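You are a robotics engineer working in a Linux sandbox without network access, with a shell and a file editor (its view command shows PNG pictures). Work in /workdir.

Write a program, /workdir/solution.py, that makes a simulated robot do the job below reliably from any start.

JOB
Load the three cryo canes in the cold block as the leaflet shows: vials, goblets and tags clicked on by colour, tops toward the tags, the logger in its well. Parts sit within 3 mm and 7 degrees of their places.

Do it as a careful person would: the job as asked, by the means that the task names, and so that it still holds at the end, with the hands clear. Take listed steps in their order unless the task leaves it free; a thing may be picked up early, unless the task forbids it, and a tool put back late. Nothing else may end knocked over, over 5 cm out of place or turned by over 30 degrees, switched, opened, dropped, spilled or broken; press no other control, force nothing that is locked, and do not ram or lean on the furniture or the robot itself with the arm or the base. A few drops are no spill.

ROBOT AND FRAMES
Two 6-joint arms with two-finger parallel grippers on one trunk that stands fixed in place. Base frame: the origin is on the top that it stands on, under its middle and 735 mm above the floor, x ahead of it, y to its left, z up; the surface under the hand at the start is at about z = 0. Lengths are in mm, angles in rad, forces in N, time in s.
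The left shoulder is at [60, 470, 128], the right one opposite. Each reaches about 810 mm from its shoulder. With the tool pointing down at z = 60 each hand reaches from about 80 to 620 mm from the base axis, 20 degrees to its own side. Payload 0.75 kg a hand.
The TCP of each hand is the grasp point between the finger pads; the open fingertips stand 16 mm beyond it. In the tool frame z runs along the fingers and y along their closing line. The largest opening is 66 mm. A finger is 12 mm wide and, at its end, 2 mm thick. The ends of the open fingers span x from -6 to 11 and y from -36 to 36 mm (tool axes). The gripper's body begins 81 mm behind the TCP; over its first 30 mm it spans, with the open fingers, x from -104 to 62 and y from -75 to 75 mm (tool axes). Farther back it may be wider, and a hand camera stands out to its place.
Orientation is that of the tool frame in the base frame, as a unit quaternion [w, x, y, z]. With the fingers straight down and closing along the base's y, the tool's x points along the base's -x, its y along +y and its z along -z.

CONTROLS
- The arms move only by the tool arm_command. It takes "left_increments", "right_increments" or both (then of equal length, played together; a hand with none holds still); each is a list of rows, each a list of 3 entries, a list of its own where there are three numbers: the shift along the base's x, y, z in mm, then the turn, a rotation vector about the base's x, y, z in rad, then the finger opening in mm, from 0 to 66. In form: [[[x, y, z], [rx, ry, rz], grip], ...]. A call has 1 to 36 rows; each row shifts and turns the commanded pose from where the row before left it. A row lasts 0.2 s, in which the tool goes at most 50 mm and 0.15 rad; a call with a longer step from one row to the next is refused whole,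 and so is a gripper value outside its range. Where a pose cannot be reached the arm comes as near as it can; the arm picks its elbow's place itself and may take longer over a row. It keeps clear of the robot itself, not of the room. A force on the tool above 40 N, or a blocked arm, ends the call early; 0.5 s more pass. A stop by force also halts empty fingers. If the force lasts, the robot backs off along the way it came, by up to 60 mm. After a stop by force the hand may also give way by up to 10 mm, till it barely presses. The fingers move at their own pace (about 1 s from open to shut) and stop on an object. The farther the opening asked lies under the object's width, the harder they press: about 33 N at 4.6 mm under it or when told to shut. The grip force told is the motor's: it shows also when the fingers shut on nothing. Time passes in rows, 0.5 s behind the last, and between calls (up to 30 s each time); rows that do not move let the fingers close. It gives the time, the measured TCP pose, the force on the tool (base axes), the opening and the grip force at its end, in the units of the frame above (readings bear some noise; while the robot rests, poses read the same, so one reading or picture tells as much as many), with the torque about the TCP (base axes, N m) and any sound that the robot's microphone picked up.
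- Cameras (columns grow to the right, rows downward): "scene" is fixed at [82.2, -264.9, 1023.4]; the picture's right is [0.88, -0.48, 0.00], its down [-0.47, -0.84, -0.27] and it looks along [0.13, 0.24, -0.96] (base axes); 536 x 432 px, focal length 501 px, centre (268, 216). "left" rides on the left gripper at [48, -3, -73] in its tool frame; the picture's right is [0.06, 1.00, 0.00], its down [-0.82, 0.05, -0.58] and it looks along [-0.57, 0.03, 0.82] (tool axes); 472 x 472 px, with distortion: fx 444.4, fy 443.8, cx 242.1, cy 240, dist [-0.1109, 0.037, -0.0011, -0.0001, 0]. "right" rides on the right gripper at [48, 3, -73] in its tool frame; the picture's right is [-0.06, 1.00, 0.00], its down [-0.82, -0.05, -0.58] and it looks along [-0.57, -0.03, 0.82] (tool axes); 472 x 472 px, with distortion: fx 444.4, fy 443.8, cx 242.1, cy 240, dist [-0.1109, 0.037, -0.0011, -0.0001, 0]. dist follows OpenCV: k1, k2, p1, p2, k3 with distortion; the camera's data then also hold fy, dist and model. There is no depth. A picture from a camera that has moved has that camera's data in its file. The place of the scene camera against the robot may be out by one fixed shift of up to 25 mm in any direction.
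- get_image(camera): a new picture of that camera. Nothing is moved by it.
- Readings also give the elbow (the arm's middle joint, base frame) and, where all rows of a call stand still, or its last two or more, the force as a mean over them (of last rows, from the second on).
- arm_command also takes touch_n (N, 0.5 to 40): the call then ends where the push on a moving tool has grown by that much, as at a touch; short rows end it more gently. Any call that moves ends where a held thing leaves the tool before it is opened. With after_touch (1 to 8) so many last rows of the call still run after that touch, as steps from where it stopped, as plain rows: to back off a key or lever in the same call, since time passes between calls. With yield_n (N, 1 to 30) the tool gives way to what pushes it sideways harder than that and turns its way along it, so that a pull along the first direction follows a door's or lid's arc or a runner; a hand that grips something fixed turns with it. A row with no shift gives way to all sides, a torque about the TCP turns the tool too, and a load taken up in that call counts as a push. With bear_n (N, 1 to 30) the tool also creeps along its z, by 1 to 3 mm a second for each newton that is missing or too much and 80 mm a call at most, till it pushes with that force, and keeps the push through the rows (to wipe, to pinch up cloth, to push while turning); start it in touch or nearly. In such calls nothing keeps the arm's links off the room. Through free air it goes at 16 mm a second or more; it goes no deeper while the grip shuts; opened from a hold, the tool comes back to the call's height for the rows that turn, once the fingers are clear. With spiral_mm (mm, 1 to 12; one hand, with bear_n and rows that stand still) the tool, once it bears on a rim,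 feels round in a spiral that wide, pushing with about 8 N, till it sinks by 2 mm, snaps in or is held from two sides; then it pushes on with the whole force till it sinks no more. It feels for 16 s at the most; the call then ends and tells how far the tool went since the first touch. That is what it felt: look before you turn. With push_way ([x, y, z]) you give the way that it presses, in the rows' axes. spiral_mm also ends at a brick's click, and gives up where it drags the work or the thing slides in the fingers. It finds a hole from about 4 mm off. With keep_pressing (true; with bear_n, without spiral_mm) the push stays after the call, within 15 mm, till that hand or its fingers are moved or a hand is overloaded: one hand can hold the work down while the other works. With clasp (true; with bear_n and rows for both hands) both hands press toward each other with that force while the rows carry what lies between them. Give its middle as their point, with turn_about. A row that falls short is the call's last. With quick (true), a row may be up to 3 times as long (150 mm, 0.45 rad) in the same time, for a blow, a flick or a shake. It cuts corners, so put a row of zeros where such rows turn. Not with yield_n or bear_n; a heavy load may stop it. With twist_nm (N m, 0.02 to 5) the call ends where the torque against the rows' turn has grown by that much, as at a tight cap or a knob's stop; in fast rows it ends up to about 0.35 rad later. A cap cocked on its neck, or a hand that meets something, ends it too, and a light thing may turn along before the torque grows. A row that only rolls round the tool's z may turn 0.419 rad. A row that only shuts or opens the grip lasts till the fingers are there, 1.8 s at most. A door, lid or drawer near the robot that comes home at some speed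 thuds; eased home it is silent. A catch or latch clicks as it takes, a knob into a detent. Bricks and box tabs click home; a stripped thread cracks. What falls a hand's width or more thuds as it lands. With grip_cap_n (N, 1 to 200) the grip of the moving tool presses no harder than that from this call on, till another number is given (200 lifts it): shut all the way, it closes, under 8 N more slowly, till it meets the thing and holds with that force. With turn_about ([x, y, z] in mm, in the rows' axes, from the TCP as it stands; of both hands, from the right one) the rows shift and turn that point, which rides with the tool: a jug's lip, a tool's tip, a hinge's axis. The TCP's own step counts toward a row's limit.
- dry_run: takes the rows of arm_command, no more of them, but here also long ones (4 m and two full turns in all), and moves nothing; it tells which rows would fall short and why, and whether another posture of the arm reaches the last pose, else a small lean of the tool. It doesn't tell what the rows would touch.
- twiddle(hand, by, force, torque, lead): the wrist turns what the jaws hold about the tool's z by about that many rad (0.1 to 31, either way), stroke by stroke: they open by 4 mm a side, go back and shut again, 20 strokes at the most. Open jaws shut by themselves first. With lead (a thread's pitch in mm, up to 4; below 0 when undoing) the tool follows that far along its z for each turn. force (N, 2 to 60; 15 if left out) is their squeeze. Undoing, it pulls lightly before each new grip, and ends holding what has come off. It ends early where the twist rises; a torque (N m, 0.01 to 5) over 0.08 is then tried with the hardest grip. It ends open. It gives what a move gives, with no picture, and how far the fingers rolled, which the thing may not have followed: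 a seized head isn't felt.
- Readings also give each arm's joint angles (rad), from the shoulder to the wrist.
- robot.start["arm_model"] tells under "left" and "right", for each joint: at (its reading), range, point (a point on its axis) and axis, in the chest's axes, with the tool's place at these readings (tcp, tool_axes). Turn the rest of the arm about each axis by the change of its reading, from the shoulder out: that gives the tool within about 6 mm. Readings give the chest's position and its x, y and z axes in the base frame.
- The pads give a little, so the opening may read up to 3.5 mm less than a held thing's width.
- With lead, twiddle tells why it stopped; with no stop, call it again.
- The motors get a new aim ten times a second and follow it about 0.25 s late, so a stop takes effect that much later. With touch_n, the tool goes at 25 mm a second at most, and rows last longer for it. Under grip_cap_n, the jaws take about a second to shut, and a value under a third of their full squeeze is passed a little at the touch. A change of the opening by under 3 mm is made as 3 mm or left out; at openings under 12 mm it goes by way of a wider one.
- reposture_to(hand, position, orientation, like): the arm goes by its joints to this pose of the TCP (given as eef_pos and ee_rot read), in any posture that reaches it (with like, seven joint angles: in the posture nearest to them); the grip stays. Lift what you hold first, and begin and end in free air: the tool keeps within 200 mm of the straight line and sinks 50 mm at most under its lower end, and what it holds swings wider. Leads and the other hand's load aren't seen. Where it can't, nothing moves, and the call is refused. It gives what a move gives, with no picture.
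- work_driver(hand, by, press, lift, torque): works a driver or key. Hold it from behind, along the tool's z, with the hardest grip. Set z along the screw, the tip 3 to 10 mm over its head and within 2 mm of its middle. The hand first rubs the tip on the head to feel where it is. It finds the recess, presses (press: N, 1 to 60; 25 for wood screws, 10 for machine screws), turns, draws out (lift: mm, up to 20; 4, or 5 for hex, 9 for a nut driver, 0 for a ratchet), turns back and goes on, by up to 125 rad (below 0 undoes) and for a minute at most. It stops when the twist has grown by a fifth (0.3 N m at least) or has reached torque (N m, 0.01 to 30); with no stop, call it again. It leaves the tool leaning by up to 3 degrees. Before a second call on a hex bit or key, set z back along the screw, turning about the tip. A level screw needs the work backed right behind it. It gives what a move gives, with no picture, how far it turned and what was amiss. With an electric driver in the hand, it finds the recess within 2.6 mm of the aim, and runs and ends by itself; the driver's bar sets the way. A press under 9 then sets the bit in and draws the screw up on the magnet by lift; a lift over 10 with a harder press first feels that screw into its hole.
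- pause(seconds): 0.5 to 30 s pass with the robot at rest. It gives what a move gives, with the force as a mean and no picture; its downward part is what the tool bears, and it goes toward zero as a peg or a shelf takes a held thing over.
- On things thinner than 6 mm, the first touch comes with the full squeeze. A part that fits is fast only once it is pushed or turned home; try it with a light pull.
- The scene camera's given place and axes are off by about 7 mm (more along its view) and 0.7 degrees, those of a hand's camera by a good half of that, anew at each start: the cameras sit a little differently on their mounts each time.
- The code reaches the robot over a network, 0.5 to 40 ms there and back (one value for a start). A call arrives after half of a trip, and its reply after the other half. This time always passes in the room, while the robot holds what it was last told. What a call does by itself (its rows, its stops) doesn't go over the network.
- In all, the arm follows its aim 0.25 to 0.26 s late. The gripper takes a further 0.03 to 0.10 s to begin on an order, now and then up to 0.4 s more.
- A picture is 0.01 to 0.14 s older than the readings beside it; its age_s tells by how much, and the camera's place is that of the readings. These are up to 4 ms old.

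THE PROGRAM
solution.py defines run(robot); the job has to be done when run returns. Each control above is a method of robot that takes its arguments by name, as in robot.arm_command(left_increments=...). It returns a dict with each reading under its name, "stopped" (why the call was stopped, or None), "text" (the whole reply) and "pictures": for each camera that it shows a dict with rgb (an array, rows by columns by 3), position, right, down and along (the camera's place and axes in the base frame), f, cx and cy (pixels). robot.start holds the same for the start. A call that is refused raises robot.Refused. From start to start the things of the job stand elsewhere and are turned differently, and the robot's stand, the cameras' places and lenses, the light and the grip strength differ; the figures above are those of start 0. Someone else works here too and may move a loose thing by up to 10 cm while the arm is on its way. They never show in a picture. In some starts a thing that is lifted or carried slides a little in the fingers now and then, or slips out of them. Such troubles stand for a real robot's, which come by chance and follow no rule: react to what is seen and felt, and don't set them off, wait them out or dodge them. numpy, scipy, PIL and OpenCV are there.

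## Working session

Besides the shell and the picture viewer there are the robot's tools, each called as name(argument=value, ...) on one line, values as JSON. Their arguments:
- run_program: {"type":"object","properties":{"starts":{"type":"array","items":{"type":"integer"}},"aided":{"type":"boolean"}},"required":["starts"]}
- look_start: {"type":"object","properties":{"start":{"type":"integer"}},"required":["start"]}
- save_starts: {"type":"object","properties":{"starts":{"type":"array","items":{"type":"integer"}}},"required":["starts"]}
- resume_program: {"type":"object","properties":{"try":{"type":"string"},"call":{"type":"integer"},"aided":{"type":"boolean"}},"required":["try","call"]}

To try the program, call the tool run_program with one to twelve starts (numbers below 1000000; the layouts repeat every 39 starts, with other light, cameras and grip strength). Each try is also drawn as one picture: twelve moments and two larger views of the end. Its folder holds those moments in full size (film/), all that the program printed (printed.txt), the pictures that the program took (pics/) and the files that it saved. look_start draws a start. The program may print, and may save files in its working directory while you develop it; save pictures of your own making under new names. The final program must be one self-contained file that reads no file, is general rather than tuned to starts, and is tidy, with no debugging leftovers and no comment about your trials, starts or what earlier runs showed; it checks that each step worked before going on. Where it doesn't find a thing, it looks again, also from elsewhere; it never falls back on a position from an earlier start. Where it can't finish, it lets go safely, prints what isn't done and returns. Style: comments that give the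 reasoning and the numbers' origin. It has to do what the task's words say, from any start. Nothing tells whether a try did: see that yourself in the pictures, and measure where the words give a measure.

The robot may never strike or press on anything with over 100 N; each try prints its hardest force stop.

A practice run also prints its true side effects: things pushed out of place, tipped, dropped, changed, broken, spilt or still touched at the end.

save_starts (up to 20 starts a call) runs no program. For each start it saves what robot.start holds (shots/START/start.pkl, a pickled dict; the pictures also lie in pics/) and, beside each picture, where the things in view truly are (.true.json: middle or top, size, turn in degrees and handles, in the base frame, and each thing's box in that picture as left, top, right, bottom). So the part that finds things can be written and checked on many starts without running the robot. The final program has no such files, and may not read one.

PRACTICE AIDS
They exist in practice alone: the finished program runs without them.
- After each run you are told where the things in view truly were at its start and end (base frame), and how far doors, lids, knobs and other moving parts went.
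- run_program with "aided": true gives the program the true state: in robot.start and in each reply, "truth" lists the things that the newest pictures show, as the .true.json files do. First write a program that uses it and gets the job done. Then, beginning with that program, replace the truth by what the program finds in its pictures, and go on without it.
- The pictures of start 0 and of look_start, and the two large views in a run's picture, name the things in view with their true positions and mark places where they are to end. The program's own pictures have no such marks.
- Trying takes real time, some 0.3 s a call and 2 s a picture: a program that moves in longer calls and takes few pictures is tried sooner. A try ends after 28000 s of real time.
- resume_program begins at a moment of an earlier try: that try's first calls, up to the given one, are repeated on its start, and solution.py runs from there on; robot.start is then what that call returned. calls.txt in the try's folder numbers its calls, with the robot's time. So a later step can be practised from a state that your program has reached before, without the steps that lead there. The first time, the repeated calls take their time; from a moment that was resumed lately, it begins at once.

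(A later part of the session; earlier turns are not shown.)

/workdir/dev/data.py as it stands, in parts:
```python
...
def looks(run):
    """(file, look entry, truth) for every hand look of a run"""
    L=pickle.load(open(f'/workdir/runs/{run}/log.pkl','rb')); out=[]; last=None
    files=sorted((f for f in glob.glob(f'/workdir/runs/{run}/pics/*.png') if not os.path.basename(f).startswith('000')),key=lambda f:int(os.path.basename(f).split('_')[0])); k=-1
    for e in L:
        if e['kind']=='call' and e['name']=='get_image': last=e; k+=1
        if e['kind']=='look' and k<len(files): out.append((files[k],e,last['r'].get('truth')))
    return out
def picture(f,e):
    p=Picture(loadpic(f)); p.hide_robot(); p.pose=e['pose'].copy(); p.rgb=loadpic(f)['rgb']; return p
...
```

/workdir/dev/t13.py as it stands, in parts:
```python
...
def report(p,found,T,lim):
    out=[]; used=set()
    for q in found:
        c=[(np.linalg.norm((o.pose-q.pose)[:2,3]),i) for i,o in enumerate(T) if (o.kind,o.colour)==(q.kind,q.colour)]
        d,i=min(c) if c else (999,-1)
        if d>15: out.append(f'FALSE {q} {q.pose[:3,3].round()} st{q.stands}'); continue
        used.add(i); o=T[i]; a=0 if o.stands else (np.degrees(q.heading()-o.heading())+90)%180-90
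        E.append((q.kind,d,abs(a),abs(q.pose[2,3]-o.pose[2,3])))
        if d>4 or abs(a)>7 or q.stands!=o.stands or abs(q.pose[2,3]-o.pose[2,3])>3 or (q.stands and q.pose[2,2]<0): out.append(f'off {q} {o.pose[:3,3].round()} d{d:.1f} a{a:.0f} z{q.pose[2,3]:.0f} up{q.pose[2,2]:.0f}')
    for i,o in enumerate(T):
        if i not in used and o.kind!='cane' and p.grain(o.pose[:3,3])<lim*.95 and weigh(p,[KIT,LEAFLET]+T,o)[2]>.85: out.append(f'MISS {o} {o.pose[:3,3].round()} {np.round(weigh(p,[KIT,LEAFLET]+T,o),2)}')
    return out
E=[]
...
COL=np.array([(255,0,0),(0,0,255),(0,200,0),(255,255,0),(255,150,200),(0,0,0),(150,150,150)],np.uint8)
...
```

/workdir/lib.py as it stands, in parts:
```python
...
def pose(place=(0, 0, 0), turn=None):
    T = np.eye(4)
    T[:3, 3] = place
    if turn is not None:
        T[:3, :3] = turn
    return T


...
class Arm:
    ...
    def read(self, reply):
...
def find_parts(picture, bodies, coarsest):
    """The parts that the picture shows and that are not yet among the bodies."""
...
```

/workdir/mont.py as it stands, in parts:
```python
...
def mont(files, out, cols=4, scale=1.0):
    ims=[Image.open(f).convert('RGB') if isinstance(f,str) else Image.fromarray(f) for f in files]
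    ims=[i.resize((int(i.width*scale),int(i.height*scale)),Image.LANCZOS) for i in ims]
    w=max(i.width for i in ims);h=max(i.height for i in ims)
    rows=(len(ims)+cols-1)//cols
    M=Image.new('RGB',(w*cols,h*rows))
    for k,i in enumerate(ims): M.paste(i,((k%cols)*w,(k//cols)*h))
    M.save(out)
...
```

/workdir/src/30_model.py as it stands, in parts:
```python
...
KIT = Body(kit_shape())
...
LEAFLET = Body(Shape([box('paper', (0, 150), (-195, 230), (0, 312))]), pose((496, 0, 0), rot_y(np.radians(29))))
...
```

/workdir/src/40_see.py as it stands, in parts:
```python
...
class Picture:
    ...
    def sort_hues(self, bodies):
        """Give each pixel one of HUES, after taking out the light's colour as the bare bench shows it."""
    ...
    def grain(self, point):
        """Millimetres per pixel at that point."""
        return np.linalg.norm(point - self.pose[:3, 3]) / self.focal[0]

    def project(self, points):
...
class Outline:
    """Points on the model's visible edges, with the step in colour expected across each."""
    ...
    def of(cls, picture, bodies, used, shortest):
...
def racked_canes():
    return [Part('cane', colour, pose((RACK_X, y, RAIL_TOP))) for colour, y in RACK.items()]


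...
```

View /workdir/v/a.png

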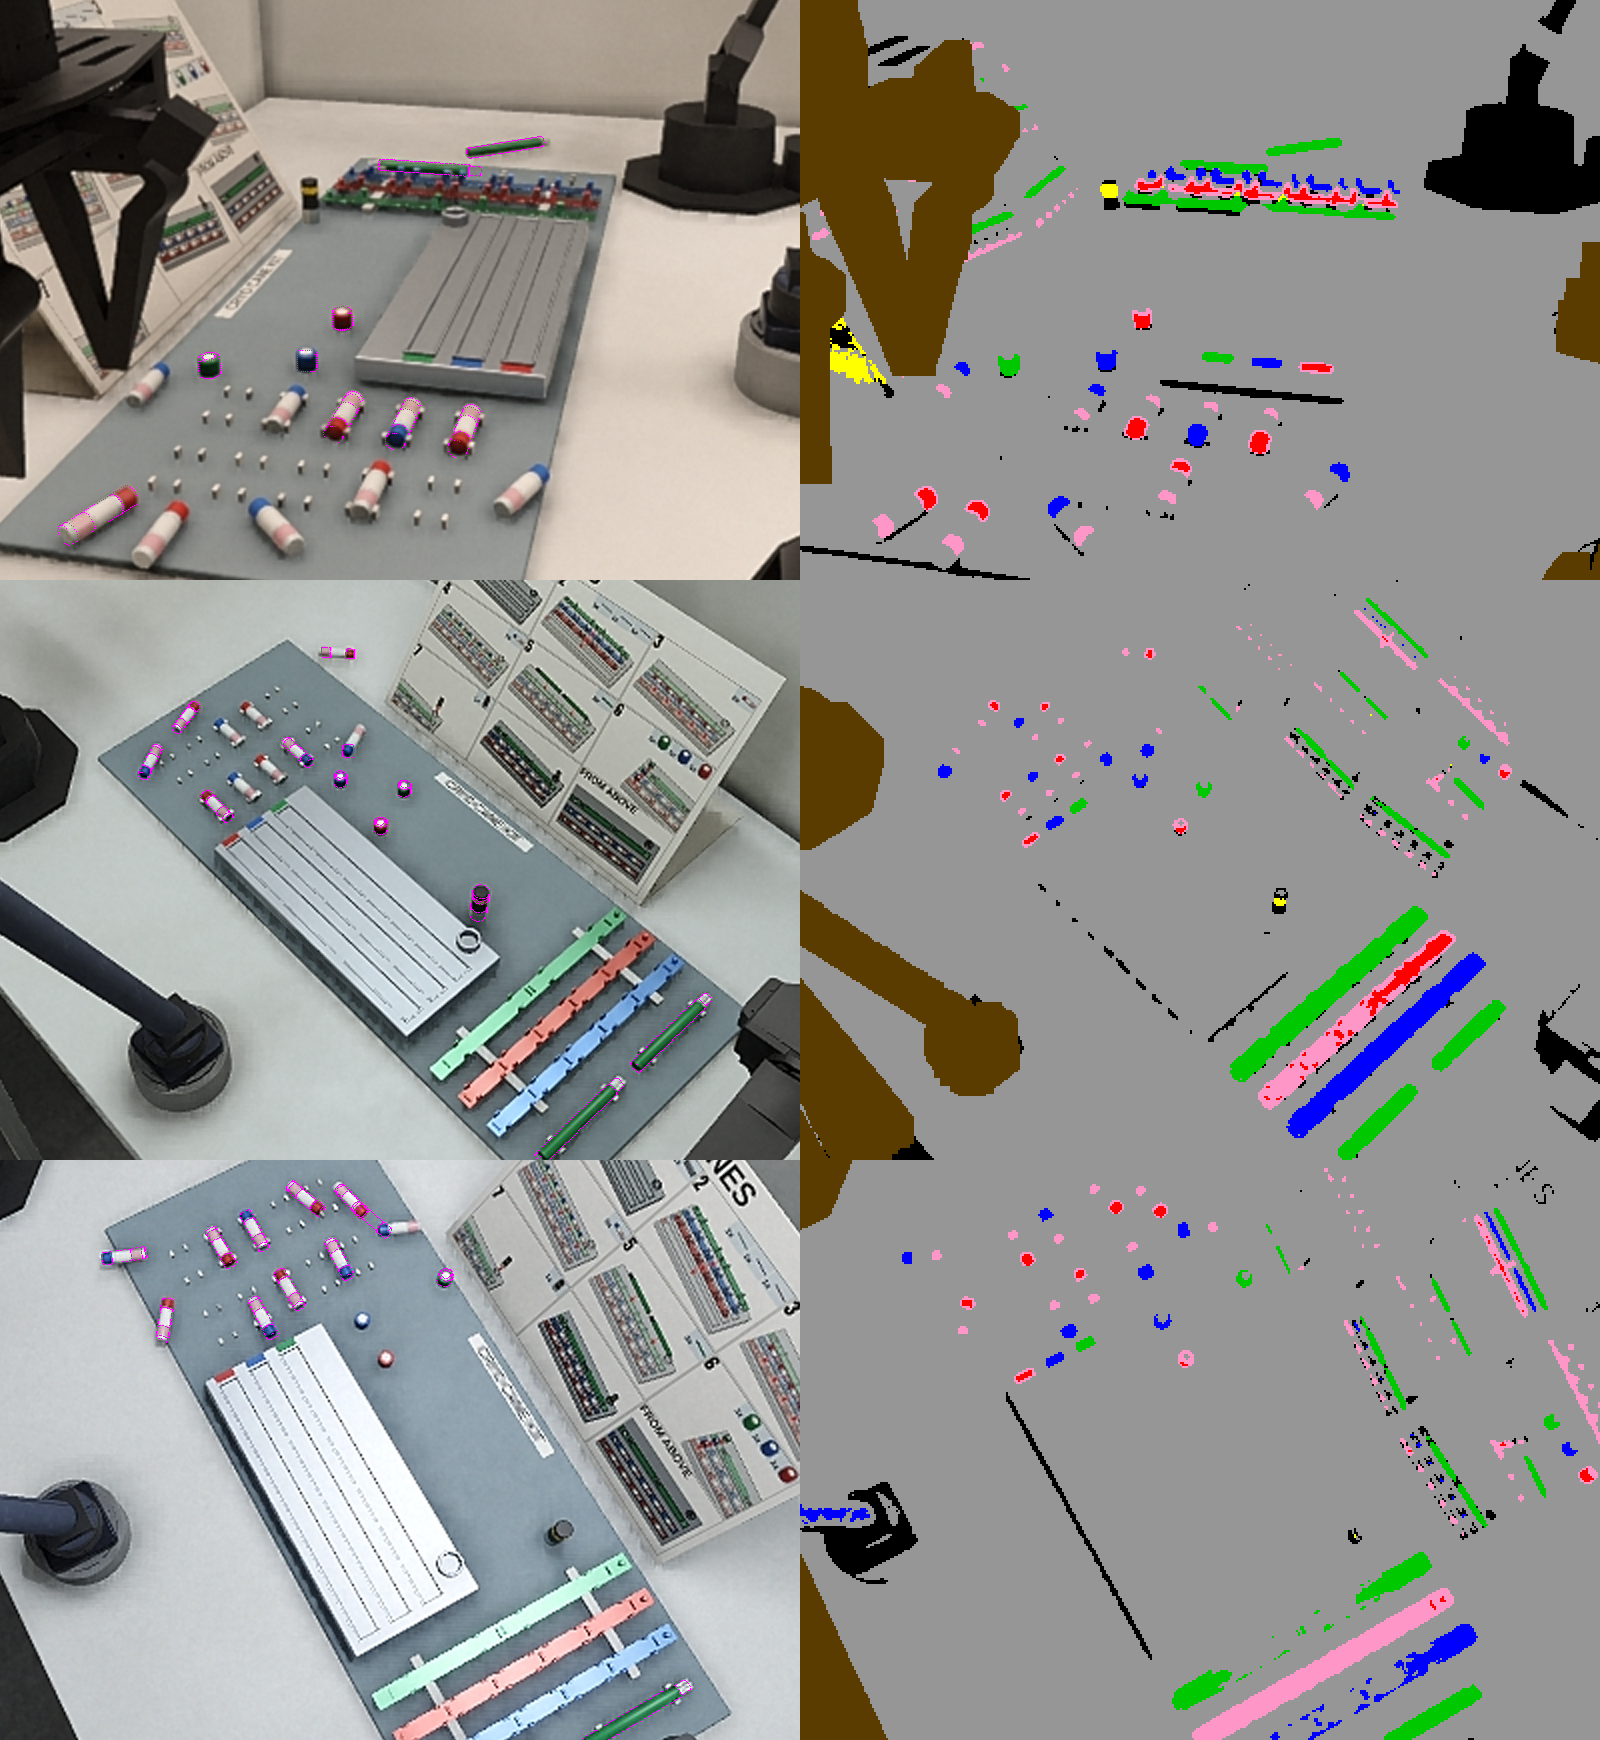

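```bash
cd /workdir/dev && export OMP_NUM_THREADS=1 OPENBLAS_NUM_THREADS=1 && python - <<'EOF'
import json,glob,numpy as np
print([ (s,np.round(json.load(open(glob.glob(f'/workdir/shots/{s}/pics/*scene.json')[0]))['position']).astype(int).tolist()) for s in range(40)])
EOF
python - <<'EOF'
s=open('t13.py').read()
s=s.replace("if d>15: out.append","if d>15 and q.kind=='tag' and q.stands and q.pose[2,2]>0 and 340<q.pose[0,3]<475 and 40<q.pose[1,3]<200: E.append(('tag?',0,0,0)); continue\n        if d>15: out.append")
open('t13.py','w').write(s)
EOF
(python t13.py hand 0 7 > /tmp/a.txt 2>&1 &  python t13.py hand 7 14 > /tmp/b.txt 2>&1; wait); cat /tmp/a.txt /tmp/b.txt | cut -c1-260
```

```text
[(0, [82, -265, 1023]), (1, [35, -48, 1048]), (2, [-124, -226, 1412]), (3, [-315, 550, 703]), (4, [2, -447, 913]), (5, [-78, -71, 1069]), (6, [-22, 144, 1068]), (7, [-248, 546, 614]), (8, [-201, 433, 799]), (9, [-144, -505, 858]), (10, [-192, 536, 1205]), (11, [-234, -510, 1150]), (12, [-14, 300, 924]), (13, [-41, -72, 1014]), (14, [101, 738, 402]), (15, [-67, -81, 1084]), (16, [-92, 207, 1055]), (17, [-85, 61, 1044]), (18, [-99, 61, 1089]), (19, [-205, 528, 703]), (20, [-95, 8, 1375]), (21, [-148, -165, 1425]), (22, [-95, -461, 953]), (23, [-199, 439, 853]), (24, [-59, -513, 906]), (25, [-205, -460, 844]), (26, [-266, 480, 694]), (27, [59, -248, 1065]), (28, [-30, 116, 1094]), (29, [49, -154, 1063]), (30, [-102, -511, 846]), (31, [10, 546, 842]), (32, [58, 841, 492]), (33, [-353, 501, 454]), (34, [-65, 68, 1027]), (35, [-159, -465, 878]), (36, [-216, -496, 679]), (37, [-105, -478, 889]), (38, [-111, 1, 1004]), (39, [-66, -20, 636])]
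009_start1 0 2 2.4 ['FALSE green tag [ 239. -319.   16.] stFalse', 'FALSE green tag [ 347. -314.   16.] stFalse']
009_start1 3 2 1.3 ['off green goblet [ 397. -315.   14.] d5.2 a-0 z14 up0']
009_start1 4 3 2.9 ['FALSE green tag [464. 131.  15.] stTrue', 'FALSE blue tag [425. 157.  15.] stTrue']
009_start1 7 1 1.4 ['FALSE green tag [ 432. -314.   16.] stFalse']
009_start1 8 1 1.4 ['FALSE green tag [ 433. -314.   15.] stTrue']
009_start1 9 1 0.8 ['FALSE red tag [349. 129.  15.] stTrue']
009_start1 10 1 0.9 ['FALSE red tag [349. 129.  15.] stTrue']
009_start1 11 4 2.2 ['FALSE red tag [271. 299.  15.] stTrue']
009_start1 14 5 1.9 ['FALSE blue tag [238. 355.  15.] stTrue']
009_start1 16 6 3.3 ['FALSE red tag [270. 299.  16.] stFalse']
009_start1 19 4 2.5 ['FALSE red tag [348. 128.  15.] stTrue']
009_start1 20 4 2.5 ['FALSE red tag [348. 129.  15.] stTrue']
009_start1 21 4 2.3 ['FALSE red tag [311. 252.  16.] stFalse']
009_start12 5 2 1.5 ['FALSE red tag [368.  89.  15.] stTrue', 'FALSE blue tag [364. 158.  16.] stFalse']
009_start12 6 1 0.8 ['FALSE red tag [368.  89.  15.] stTrue']
009_start12 9 2 1.3 ['FALSE red tag [369.  93.  15.] stTrue', 'FALSE blue tag [362. 157.  16.] stFalse']
009_start12 10 1 0.8 ['FALSE red tag [369.  93.  15.] stTrue']
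009_start12 11 3 3.0 ['FALSE red tag [369.  92.  15.] stTrue']
009_start12 12 5 3.5 ['FALSE red tag [369.  93.  15.] stTrue']
009_start12 14 6 2.4 ['FALSE red tag [357. 335.  16.] stFalse']
009_start12 15 7 3.5 ['FALSE red vial [420. 393.  14.] stFalse']
009_start12 16 8 4.0 ['FALSE green tag [392. 197.  15.] stTrue']
009_start12 17 5 3.1 ['FALSE red tag [368.  94.  15.] stTrue']
009_start12 18 4 2.6 ['FALSE red tag [368.  94.  15.] stTrue']
009_start12 19 4 3.3 ['FALSE red tag [311. 252.  16.] stFalse']
009_start12 20 4 2.7 ['FALSE red tag [311. 251.  16.] stFalse']
010_start0 0 3 3.2 ['off logger [ 419. -130.   31.] d10.0 a0 z17 up0', 'FALSE green tag [ 345. -315.   15.] stTrue']
010_start0 1 2 0.9 ['FALSE green cane [ 173. -373.    7.] stFalse']
010_start0 2 2 1.4 ['FALSE green tag [ 286. -299.   16.] stFalse', 'FALSE green tag [ 346. -318.   16.] stFalse']
010_start0 3 1 1.1 ['FALSE green tag [ 221. -339.   16.] stFalse']
010_start0 4 0 1.3 ['MISS logger [ 419. -130.   31.] [-140.2     0.53    1.  ]']
010_start0 5 1 1.3 ['FALSE red tag [364. 113.  15.] stTrue']
010_start0 6 1 0.8 ['FALSE red tag [364. 113.  15.] stTrue']
010_start0 7 1 1.3 ['FALSE green tag [ 432. -313.   16.] stFalse']
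010_start0 8 1 1.0 ['FALSE green tag [ 433. -313.   16.] stFalse']
010_start0 9 1 1.0 ['FALSE red tag [365. 117.  15.] stTrue']
010_start0 10 1 0.6 ['FALSE red tag [364. 112.  16.] stFalse']
010_start0 12 5 2.9 ['FALSE blue tag [441. 248.  15.] stTrue']
010_start0 14 4 1.8 ['FALSE blue tag [314. 335.  16.] stFalse']
010_start0 16 7 4.2 ['FALSE blue tag [376. 225.  16.] stFalse']
010_start0 19 4 3.3 ['FALSE red tag [365. 116.  15.] stTrue']
010_start0 22 4 3.8 ['FALSE red tag [316. 251.  15.] stTrue']
010_start2 0 2 2.2 ['FALSE logger [ 426. -102.   17.] stFalse']
010_start2 4 1 1.7 ['MISS logger [ 410. -112.   31.] [-90.     0.61   1.  ]']
010_start2 9 1 1.1 ['FALSE red tag [365. 117.  15.] stTrue']
010_start2 10 1 0.9 ['FALSE red tag [364. 114.  16.] stFalse']
010_start2 12 5 2.5 ['FALSE blue tag [355. 219.  16.] stFalse']
010_start2 19 5 3.3 ['FALSE red tag [365. 116.  15.] stTrue']
010_start2 20 5 3.3 ['FALSE red tag [365. 116.  15.] stTrue']
010_start2 22 3 3.3 ['FALSE red tag [401. 389.  15.] stTrue', 'MISS red vial [407. 408.  12.] [100.6    0.58   0.97]']
010_start3 1 2 2.7 ['FALSE green cane [ 157. -315.    7.] stFalse']
010_start3 3 2 1.0 ['FALSE green cane [ 484. -315.    8.] stFalse']
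010_start3 4 3 3.6 ['off logger [383.   1.  31.] d10.9 a0 z17 up0', 'off red tag [396. 101.  15.] d0.6 a0 z15 up-1']
010_start3 5 1 1.1 ['off blue tag [349. 163.  15.] d2.3 a0 z15 up-1']
010_start3 9 3 2.5 ['off blue tag [349. 163.  15.] d0.8 a0 z16 up0', 'off red tag [396. 101.  15.] d0.6 a0 z16 up-0']
010_start3 10 1 1.8 ['off red tag [396. 101.  15.] d0.5 a0 z15 up-1', 'MISS logger [383.   1.  31.] [532.     0.96   1.  ]']
010_start3 14 4 2.3 ['FALSE red tag [355. 335.  16.] stFalse']
010_start3 16 7 3.6 ['off blue tag [349. 163.  15.] d0.4 a0 z15 up-1']
010_start3 21 2 3.1 ['MISS red vial [388. 376.  14.] [149.6    0.85   1.  ]']
010_start3 22 2 2.5 ['MISS red vial [388. 376.  14.] [163.6   0.9   1. ]']
010_start5 1 2 3.8 ['FALSE green cane [ 157. -316.    7.] stFalse']
010_start5 3 2 0.8 ['FALSE green tag [ 401. -372.    8.] stFalse']
010_start5 4 3 2.5 ['FALSE red tag [367.  93.  15.] stTrue']
010_start5 5 1 1.1 ['FALSE blue tag [364. 159.  16.] stFalse']
010_start5 7 1 1.7 ['FALSE green tag [ 490. -346.    8.] stFalse']
010_start5 8 1 1.3 ['FALSE green tag [ 492. -346.    7.] stTrue']
010_start5 9 4 2.0 ['FALSE green tag [386.  57.  15.] stTrue', 'FALSE red tag [368.  95.  15.] stTrue', 'FALSE blue tag [362. 157.  16.] stFalse']
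010_start5 10 3 1.7 ['FALSE green tag [386.  57.  16.] stFalse', 'FALSE red tag [368.  95.  15.] stTrue']
010_start5 11 6 2.6 ['FALSE red tag [190. 227.  16.] stFalse']
010_start5 14 4 1.9 ['FALSE red tag [356. 335.  16.] stFalse']
010_start5 16 6 3.2 ['FALSE red tag [270. 299.  16.] stFalse']
010_start5 19 6 3.6 ['FALSE red tag [367.  96.  15.] stTrue', 'FALSE green tag [384.  59.  15.] stTrue']
010_start5 20 5 3.2 ['FALSE red tag [367.  96.  16.] stFalse']
010_start8 0 2 2.6 ['FALSE green tag [ 345. -316.   15.] stTrue']
010_start8 2 2 2.0 ['FALSE green tag [ 281. -298.   15.] stTrue', 'FALSE green tag [ 345. -316.   16.] stFalse']
010_start8 3 2 1.2 ['FALSE green cane [ 318. -266.   23.] stFalse']
010_start8 5 2 1.5 ['FALSE red tag [364. 113.  15.] stTrue']
010_start8 6 1 0.8 ['FALSE red tag [364. 113.  15.] stTrue']
010_start8 7 1 1.3 ['FALSE green tag [ 431. -310.   19.] stFalse']
010_start8 9 2 1.5 ['FALSE red tag [365. 116.  15.] stTrue', 'FALSE blue tag [365. 166.  15.] stTrue']
010_start8 10 1 0.9 ['FALSE red tag [365. 116.  15.] stTrue']
010_start8 12 5 2.5 ['FALSE blue tag [357. 215.  16.] stFalse']
010_start8 14 6 3.4 ['FALSE green tag [459. 188.  15.] stTrue']
010_start8 19 5 3.3 ['FALSE red tag [365. 116.  15.] stTrue']
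010_start8 20 5 3.3 ['FALSE red tag [364. 116.  15.] stTrue']
vial 256 [0.46 0.37 0.1  0.88 0.85 0.69]
goblet 25 [1.94 0.18 0.04 2.39 0.78 0.37]
tag 17 [0.41 0.   0.08 1.31 0.   0.97]
logger 13 [ 0.46  0.    0.55 10.38  0.   14.04]
010_start11 0 1 3.4 ['MISS logger [354. -77.  31.] [33.    0.67  1.  ]']
010_start11 1 2 4.1 ['FALSE green cane [ 156. -316.    7.] stFalse']
010_start11 2 2 1.6 ['FALSE green tag [ 433. -315.   16.] stFalse']
010_start11 4 1 3.3 ['FALSE green tag [412. 102.  15.] stTrue', 'MISS logger [354. -77.  31.] [-4.2   0.69  1.  ]']
010_start11 5 2 1.6 ['FALSE blue tag [363. 159.  16.] stFalse', 'FALSE red tag [352.  79.  15.] stTrue']
010_start11 6 1 0.8 ['FALSE red tag [353.  80.  16.] stFalse']
010_start11 9 4 2.9 ['FALSE green tag [412. 105.  16.] stFalse', 'FALSE blue tag [365. 167.  16.] stFalse', 'FALSE red tag [353.  82.  15.] stTrue']
010_start11 10 3 2.5 ['FALSE red tag [353.  82.  15.] stTrue', 'FALSE green tag [412. 104.  16.] stFalse']
010_start11 12 5 1.7 ['FALSE blue tag [356. 215.  16.] stFalse']
010_start11 13 9 4.7 ['FALSE red vial [535. 333.   6.] stFalse']
010_start11 16 8 4.6 ['FALSE blue tag [364. 165.  15.] stTrue']
010_start11 19 6 3.4 ['FALSE green tag [411. 105.  15.] stTrue', 'FALSE red tag [352.  88.  16.] stFalse']
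010_start11 20 5 2.9 ['FALSE green tag [410. 106.  15.] stTrue']
010_start14 0 2 2.6 ['FALSE green tag [ 346. -316.   16.] stFalse']
010_start14 5 2 1.1 ['FALSE red tag [359.  91.  15.] stTrue', 'FALSE blue tag [360. 153.  16.] stFalse']
010_start14 6 1 0.8 ['FALSE red tag [359.  90.  15.] stTrue']
010_start14 7 1 1.4 ['FALSE green tag [ 432. -313.   15.] stTrue']
010_start14 8 1 1.8 ['FALSE green tag [ 432. -313.   15.] stTrue']
010_start14 9 2 1.1 ['FALSE red tag [360.  93.  15.] stTrue', 'FALSE blue vial [362. 176.  14.] stFalse']
010_start14 10 1 0.8 ['FALSE red tag [360.  93.  15.] stTrue']
010_start14 13 9 4.7 ['FALSE blue tag [329. 351.  16.] stFalse', 'FALSE blue tag [365. 165.  15.] stTrue']
010_start14 14 4 2.7 ['MISS blue vial [464. 224.  14.] [191.    0.9   1. ]']
010_start14 15 6 4.0 ['MISS blue vial [182. 296.  14.] [200.     0.87   1.  ]']
010_start14 16 6 3.6 ['FALSE red tag [270. 295.  16.] stFalse']
010_start14 19 5 3.0 ['FALSE red tag [360.  93.  15.] stTrue']
010_start14 20 5 3.3 ['FALSE red tag [360.  93.  15.] stTrue']
010_start14 21 5 3.9 ['FALSE red tag [311. 252.  16.] stFalse', 'FALSE blue tag [325. 348.  16.] stFalse']
010_start14 22 4 3.1 ['FALSE blue tag [325. 348.  16.] stFalse']
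010_start16 3 2 1.1 ['FALSE green tag [ 427. -408.    7.] stTrue']
010_start16 4 3 2.4 ['FALSE green tag [427. 102.  16.] stFalse', 'FALSE red tag [365. 114.  15.] stTrue']
010_start16 5 1 1.0 ['FALSE red tag [364. 113.  15.] stTrue']
010_start16 6 1 0.8 ['FALSE red tag [364. 113.  15.] stTrue']
010_start16 9 3 1.8 ['FALSE red tag [365. 116.  15.] stTrue', 'FALSE green tag [427. 103.  15.] stTrue']
010_start16 10 2 1.4 ['FALSE red tag [365. 117.  15.] stTrue']
010_start16 14 6 1.7 ['FALSE blue tag [270. 251.  15.] stTrue']
010_start16 19 5 3.7 ['FALSE red tag [364. 116.  15.] stTrue']
010_start16 20 5 3.4 ['FALSE red tag [364. 116.  15.] stTrue']
010_start16 21 3 3.1 ['FALSE red tag [311. 252.  16.] stFalse']
010_start21 1 1 2.2 ['off green goblet [ 409. -364.   14.] d11.9 a0 z15 up0']
010_start21 2 2 0.4 ['FALSE green tag [ 254. -427.    8.] stFalse']
010_start21 3 2 0.8 ['off green goblet [ 219. -420.    6.] d14.0 a-0 z6 up0', 'FALSE green tag [ 396. -395.    8.] stFalse']
010_start21 4 2 2.2 ['FALSE red tag [373.  88.  15.] stTrue']
010_start21 5 1 0.8 ['FALSE blue tag [364. 163.  15.] stTrue']
010_start21 9 2 1.6 ['FALSE red tag [373.  90.  15.] stTrue', 'FALSE blue tag [365. 167.  15.] stTrue']
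010_start21 10 1 1.0 ['FALSE red tag [373.  90.  15.] stTrue']
010_start21 14 5 2.1 ['FALSE red tag [314. 252.  16.] stFalse']
010_start21 16 6 3.5 ['FALSE blue tag [417. 228.  16.] stFalse']
010_start21 19 5 3.2 ['FALSE red tag [372.  91.  15.] stTrue']
010_start21 21 3 2.6 ['FALSE blue tag [373. 467.   8.] stFalse']
010_start23 0 1 2.2 ['MISS logger [ 356. -127.   31.] [-54.4    0.61   1.  ]']
010_start23 1 2 2.3 ['FALSE green cane [ 156. -315.    7.] stFalse']
010_start23 2 2 1.5 ['FALSE green cane [ 156. -315.    7.] stFalse']
010_start23 4 4 3.7 ['FALSE green tag [458. 106.  16.] stFalse', 'FALSE red tag [424.  94.  15.] stTrue', 'FALSE blue tag [425. 173.  15.] stTrue']
010_start23 9 2 1.9 ['FALSE green tag [458. 107.  15.] stTrue', 'FALSE red tag [424.  95.  15.] stTrue']
010_start23 10 1 1.2 ['FALSE red tag [422.  92.  16.] stFalse']
010_start23 15 7 4.0 ['FALSE red tag [230. 241.  16.] stFalse']
010_start23 19 3 2.2 ['FALSE blue tag [363. 266.  16.] stFalse']
010_start23 21 3 3.1 ['FALSE red tag [481. 321.   7.] stTrue', 'FALSE red tag [311. 252.  16.] stFalse', 'MISS red vial [487. 314.  13.] [92.2   0.5   0.98]']
010_start23 22 3 2.5 ['FALSE red tag [311. 251.  16.] stFalse']
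010_start27 5 2 1.5 ['FALSE blue tag [352. 144.  15.] stTrue', 'FALSE red tag [364. 113.  15.] stTrue']
010_start27 6 2 1.1 ['FALSE red tag [364. 113.  15.] stTrue', 'FALSE blue tag [348. 134.  16.] stFalse']
010_start27 9 2 1.5 ['FALSE blue tag [353. 148.  16.] stFalse', 'FALSE red tag [365. 116.  15.] stTrue']
010_start27 10 2 1.3 ['FALSE red tag [365. 116.  15.] stTrue', 'FALSE blue tag [350. 136.  16.] stFalse']
010_start27 11 5 3.3 ['FALSE red tag [365. 115.  15.] stTrue']
010_start27 12 5 3.0 ['FALSE green tag [443. 179.  15.] stTrue', 'FALSE red tag [365. 116.  15.] stTrue']
010_start27 13 10 5.9 ['FALSE green tag [443. 179.  15.] stTrue', 'FALSE red tag [365. 116.  15.] stTrue']
010_start27 14 6 3.0 ['FALSE green tag [442. 179.  15.] stTrue', 'FALSE blue tag [314. 335.  16.] stFalse']
010_start27 15 8 4.0 ['FALSE red tag [313. 253.  16.] stFalse']
010_start27 17 5 3.3 ['FALSE red tag [365. 116.  15.] stTrue']
010_start27 18 5 3.2 ['FALSE red tag [365. 116.  15.] stTrue']
010_start34 3 2 1.0 ['off green goblet [ 291. -375.   13.] d14.1 a-0 z14 up0', 'FALSE green tag [ 356. -318.   15.] stTrue']
010_start34 4 3 3.8 ['FALSE blue tag [421. 115.  16.] stFalse', 'FALSE green tag [457.  89.  15.] stTrue', 'MISS logger [ 406. -130.   31.] [-115.      0.58    1.  ]']
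010_start34 9 1 2.3 ['FALSE red tag [364.  52.  15.] stTrue']
010_start34 10 1 2.0 ['FALSE red tag [364.  52.  16.] stFalse']
010_start34 14 4 2.7 ['FALSE red tag [356. 335.  16.] stFalse']
010_start34 22 5 3.9 ['FALSE red tag [311. 252.  16.] stFalse']
vial 260 [0.46 0.39 0.11 0.88 1.   0.65]
goblet 26 [ 2.29  0.3   0.07 13.46  1.83  1.17]
logger 14 [0.34 0.   0.53 0.93 0.   0.74]
```

```bash
cd /workdir/dev && export OMP_NUM_THREADS=1 OPENBLAS_NUM_THREADS=1 && cat > t15.py <<'EOF'
from t13 import *
ims=[]
for a in sys.argv[1:]:
    run,k,x,y=a.split(','); f,e,_=looks(run)[int(k)]; B=[KIT,LEAFLET]+racked_canes(); p=picture(f,e); p.sort_hues(B); F=find_parts(p,B,1.0)
    c=np.array([float(x),float(y),18]); u=p.project(c); s=150/(40/p.grain(c)); M=np.array([[s,0,150-s*u[0]],[0,s,150-s*u[1]]])
    im=cv2.warpAffine(p.rgb,M,(300,300),flags=cv2.INTER_CUBIC); h=COL[p.hues]; h[p.hidden]=(90,60,0)
    for q in F:
        o=Outline.of(p,[KIT,q],[q],0)
        if o:
            for v in (p.project(o.points)-u)*s+150: cv2.circle(im,(int(v[0]),int(v[1])),0,(255,0,255),-1)
    ims+=[im,cv2.warpAffine(h,M,(300,300),flags=0)]
mont(ims,'/workdir/v/a.png',6)
EOF
python t15.py 010_start0,4,419,-130 010_start11,0,354,-77 010_start3,10,383,1 010_start3,9,349,163 010_start3,4,396,101 010_start23,4,458,106 010_start14,14,464,224 010_start14,15,182,296 010_start3,21,388,376 010_start21,1,409,-364 010_start21,3,219,-420 010_start34,3,291,-375
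```

```text
(no output)
```

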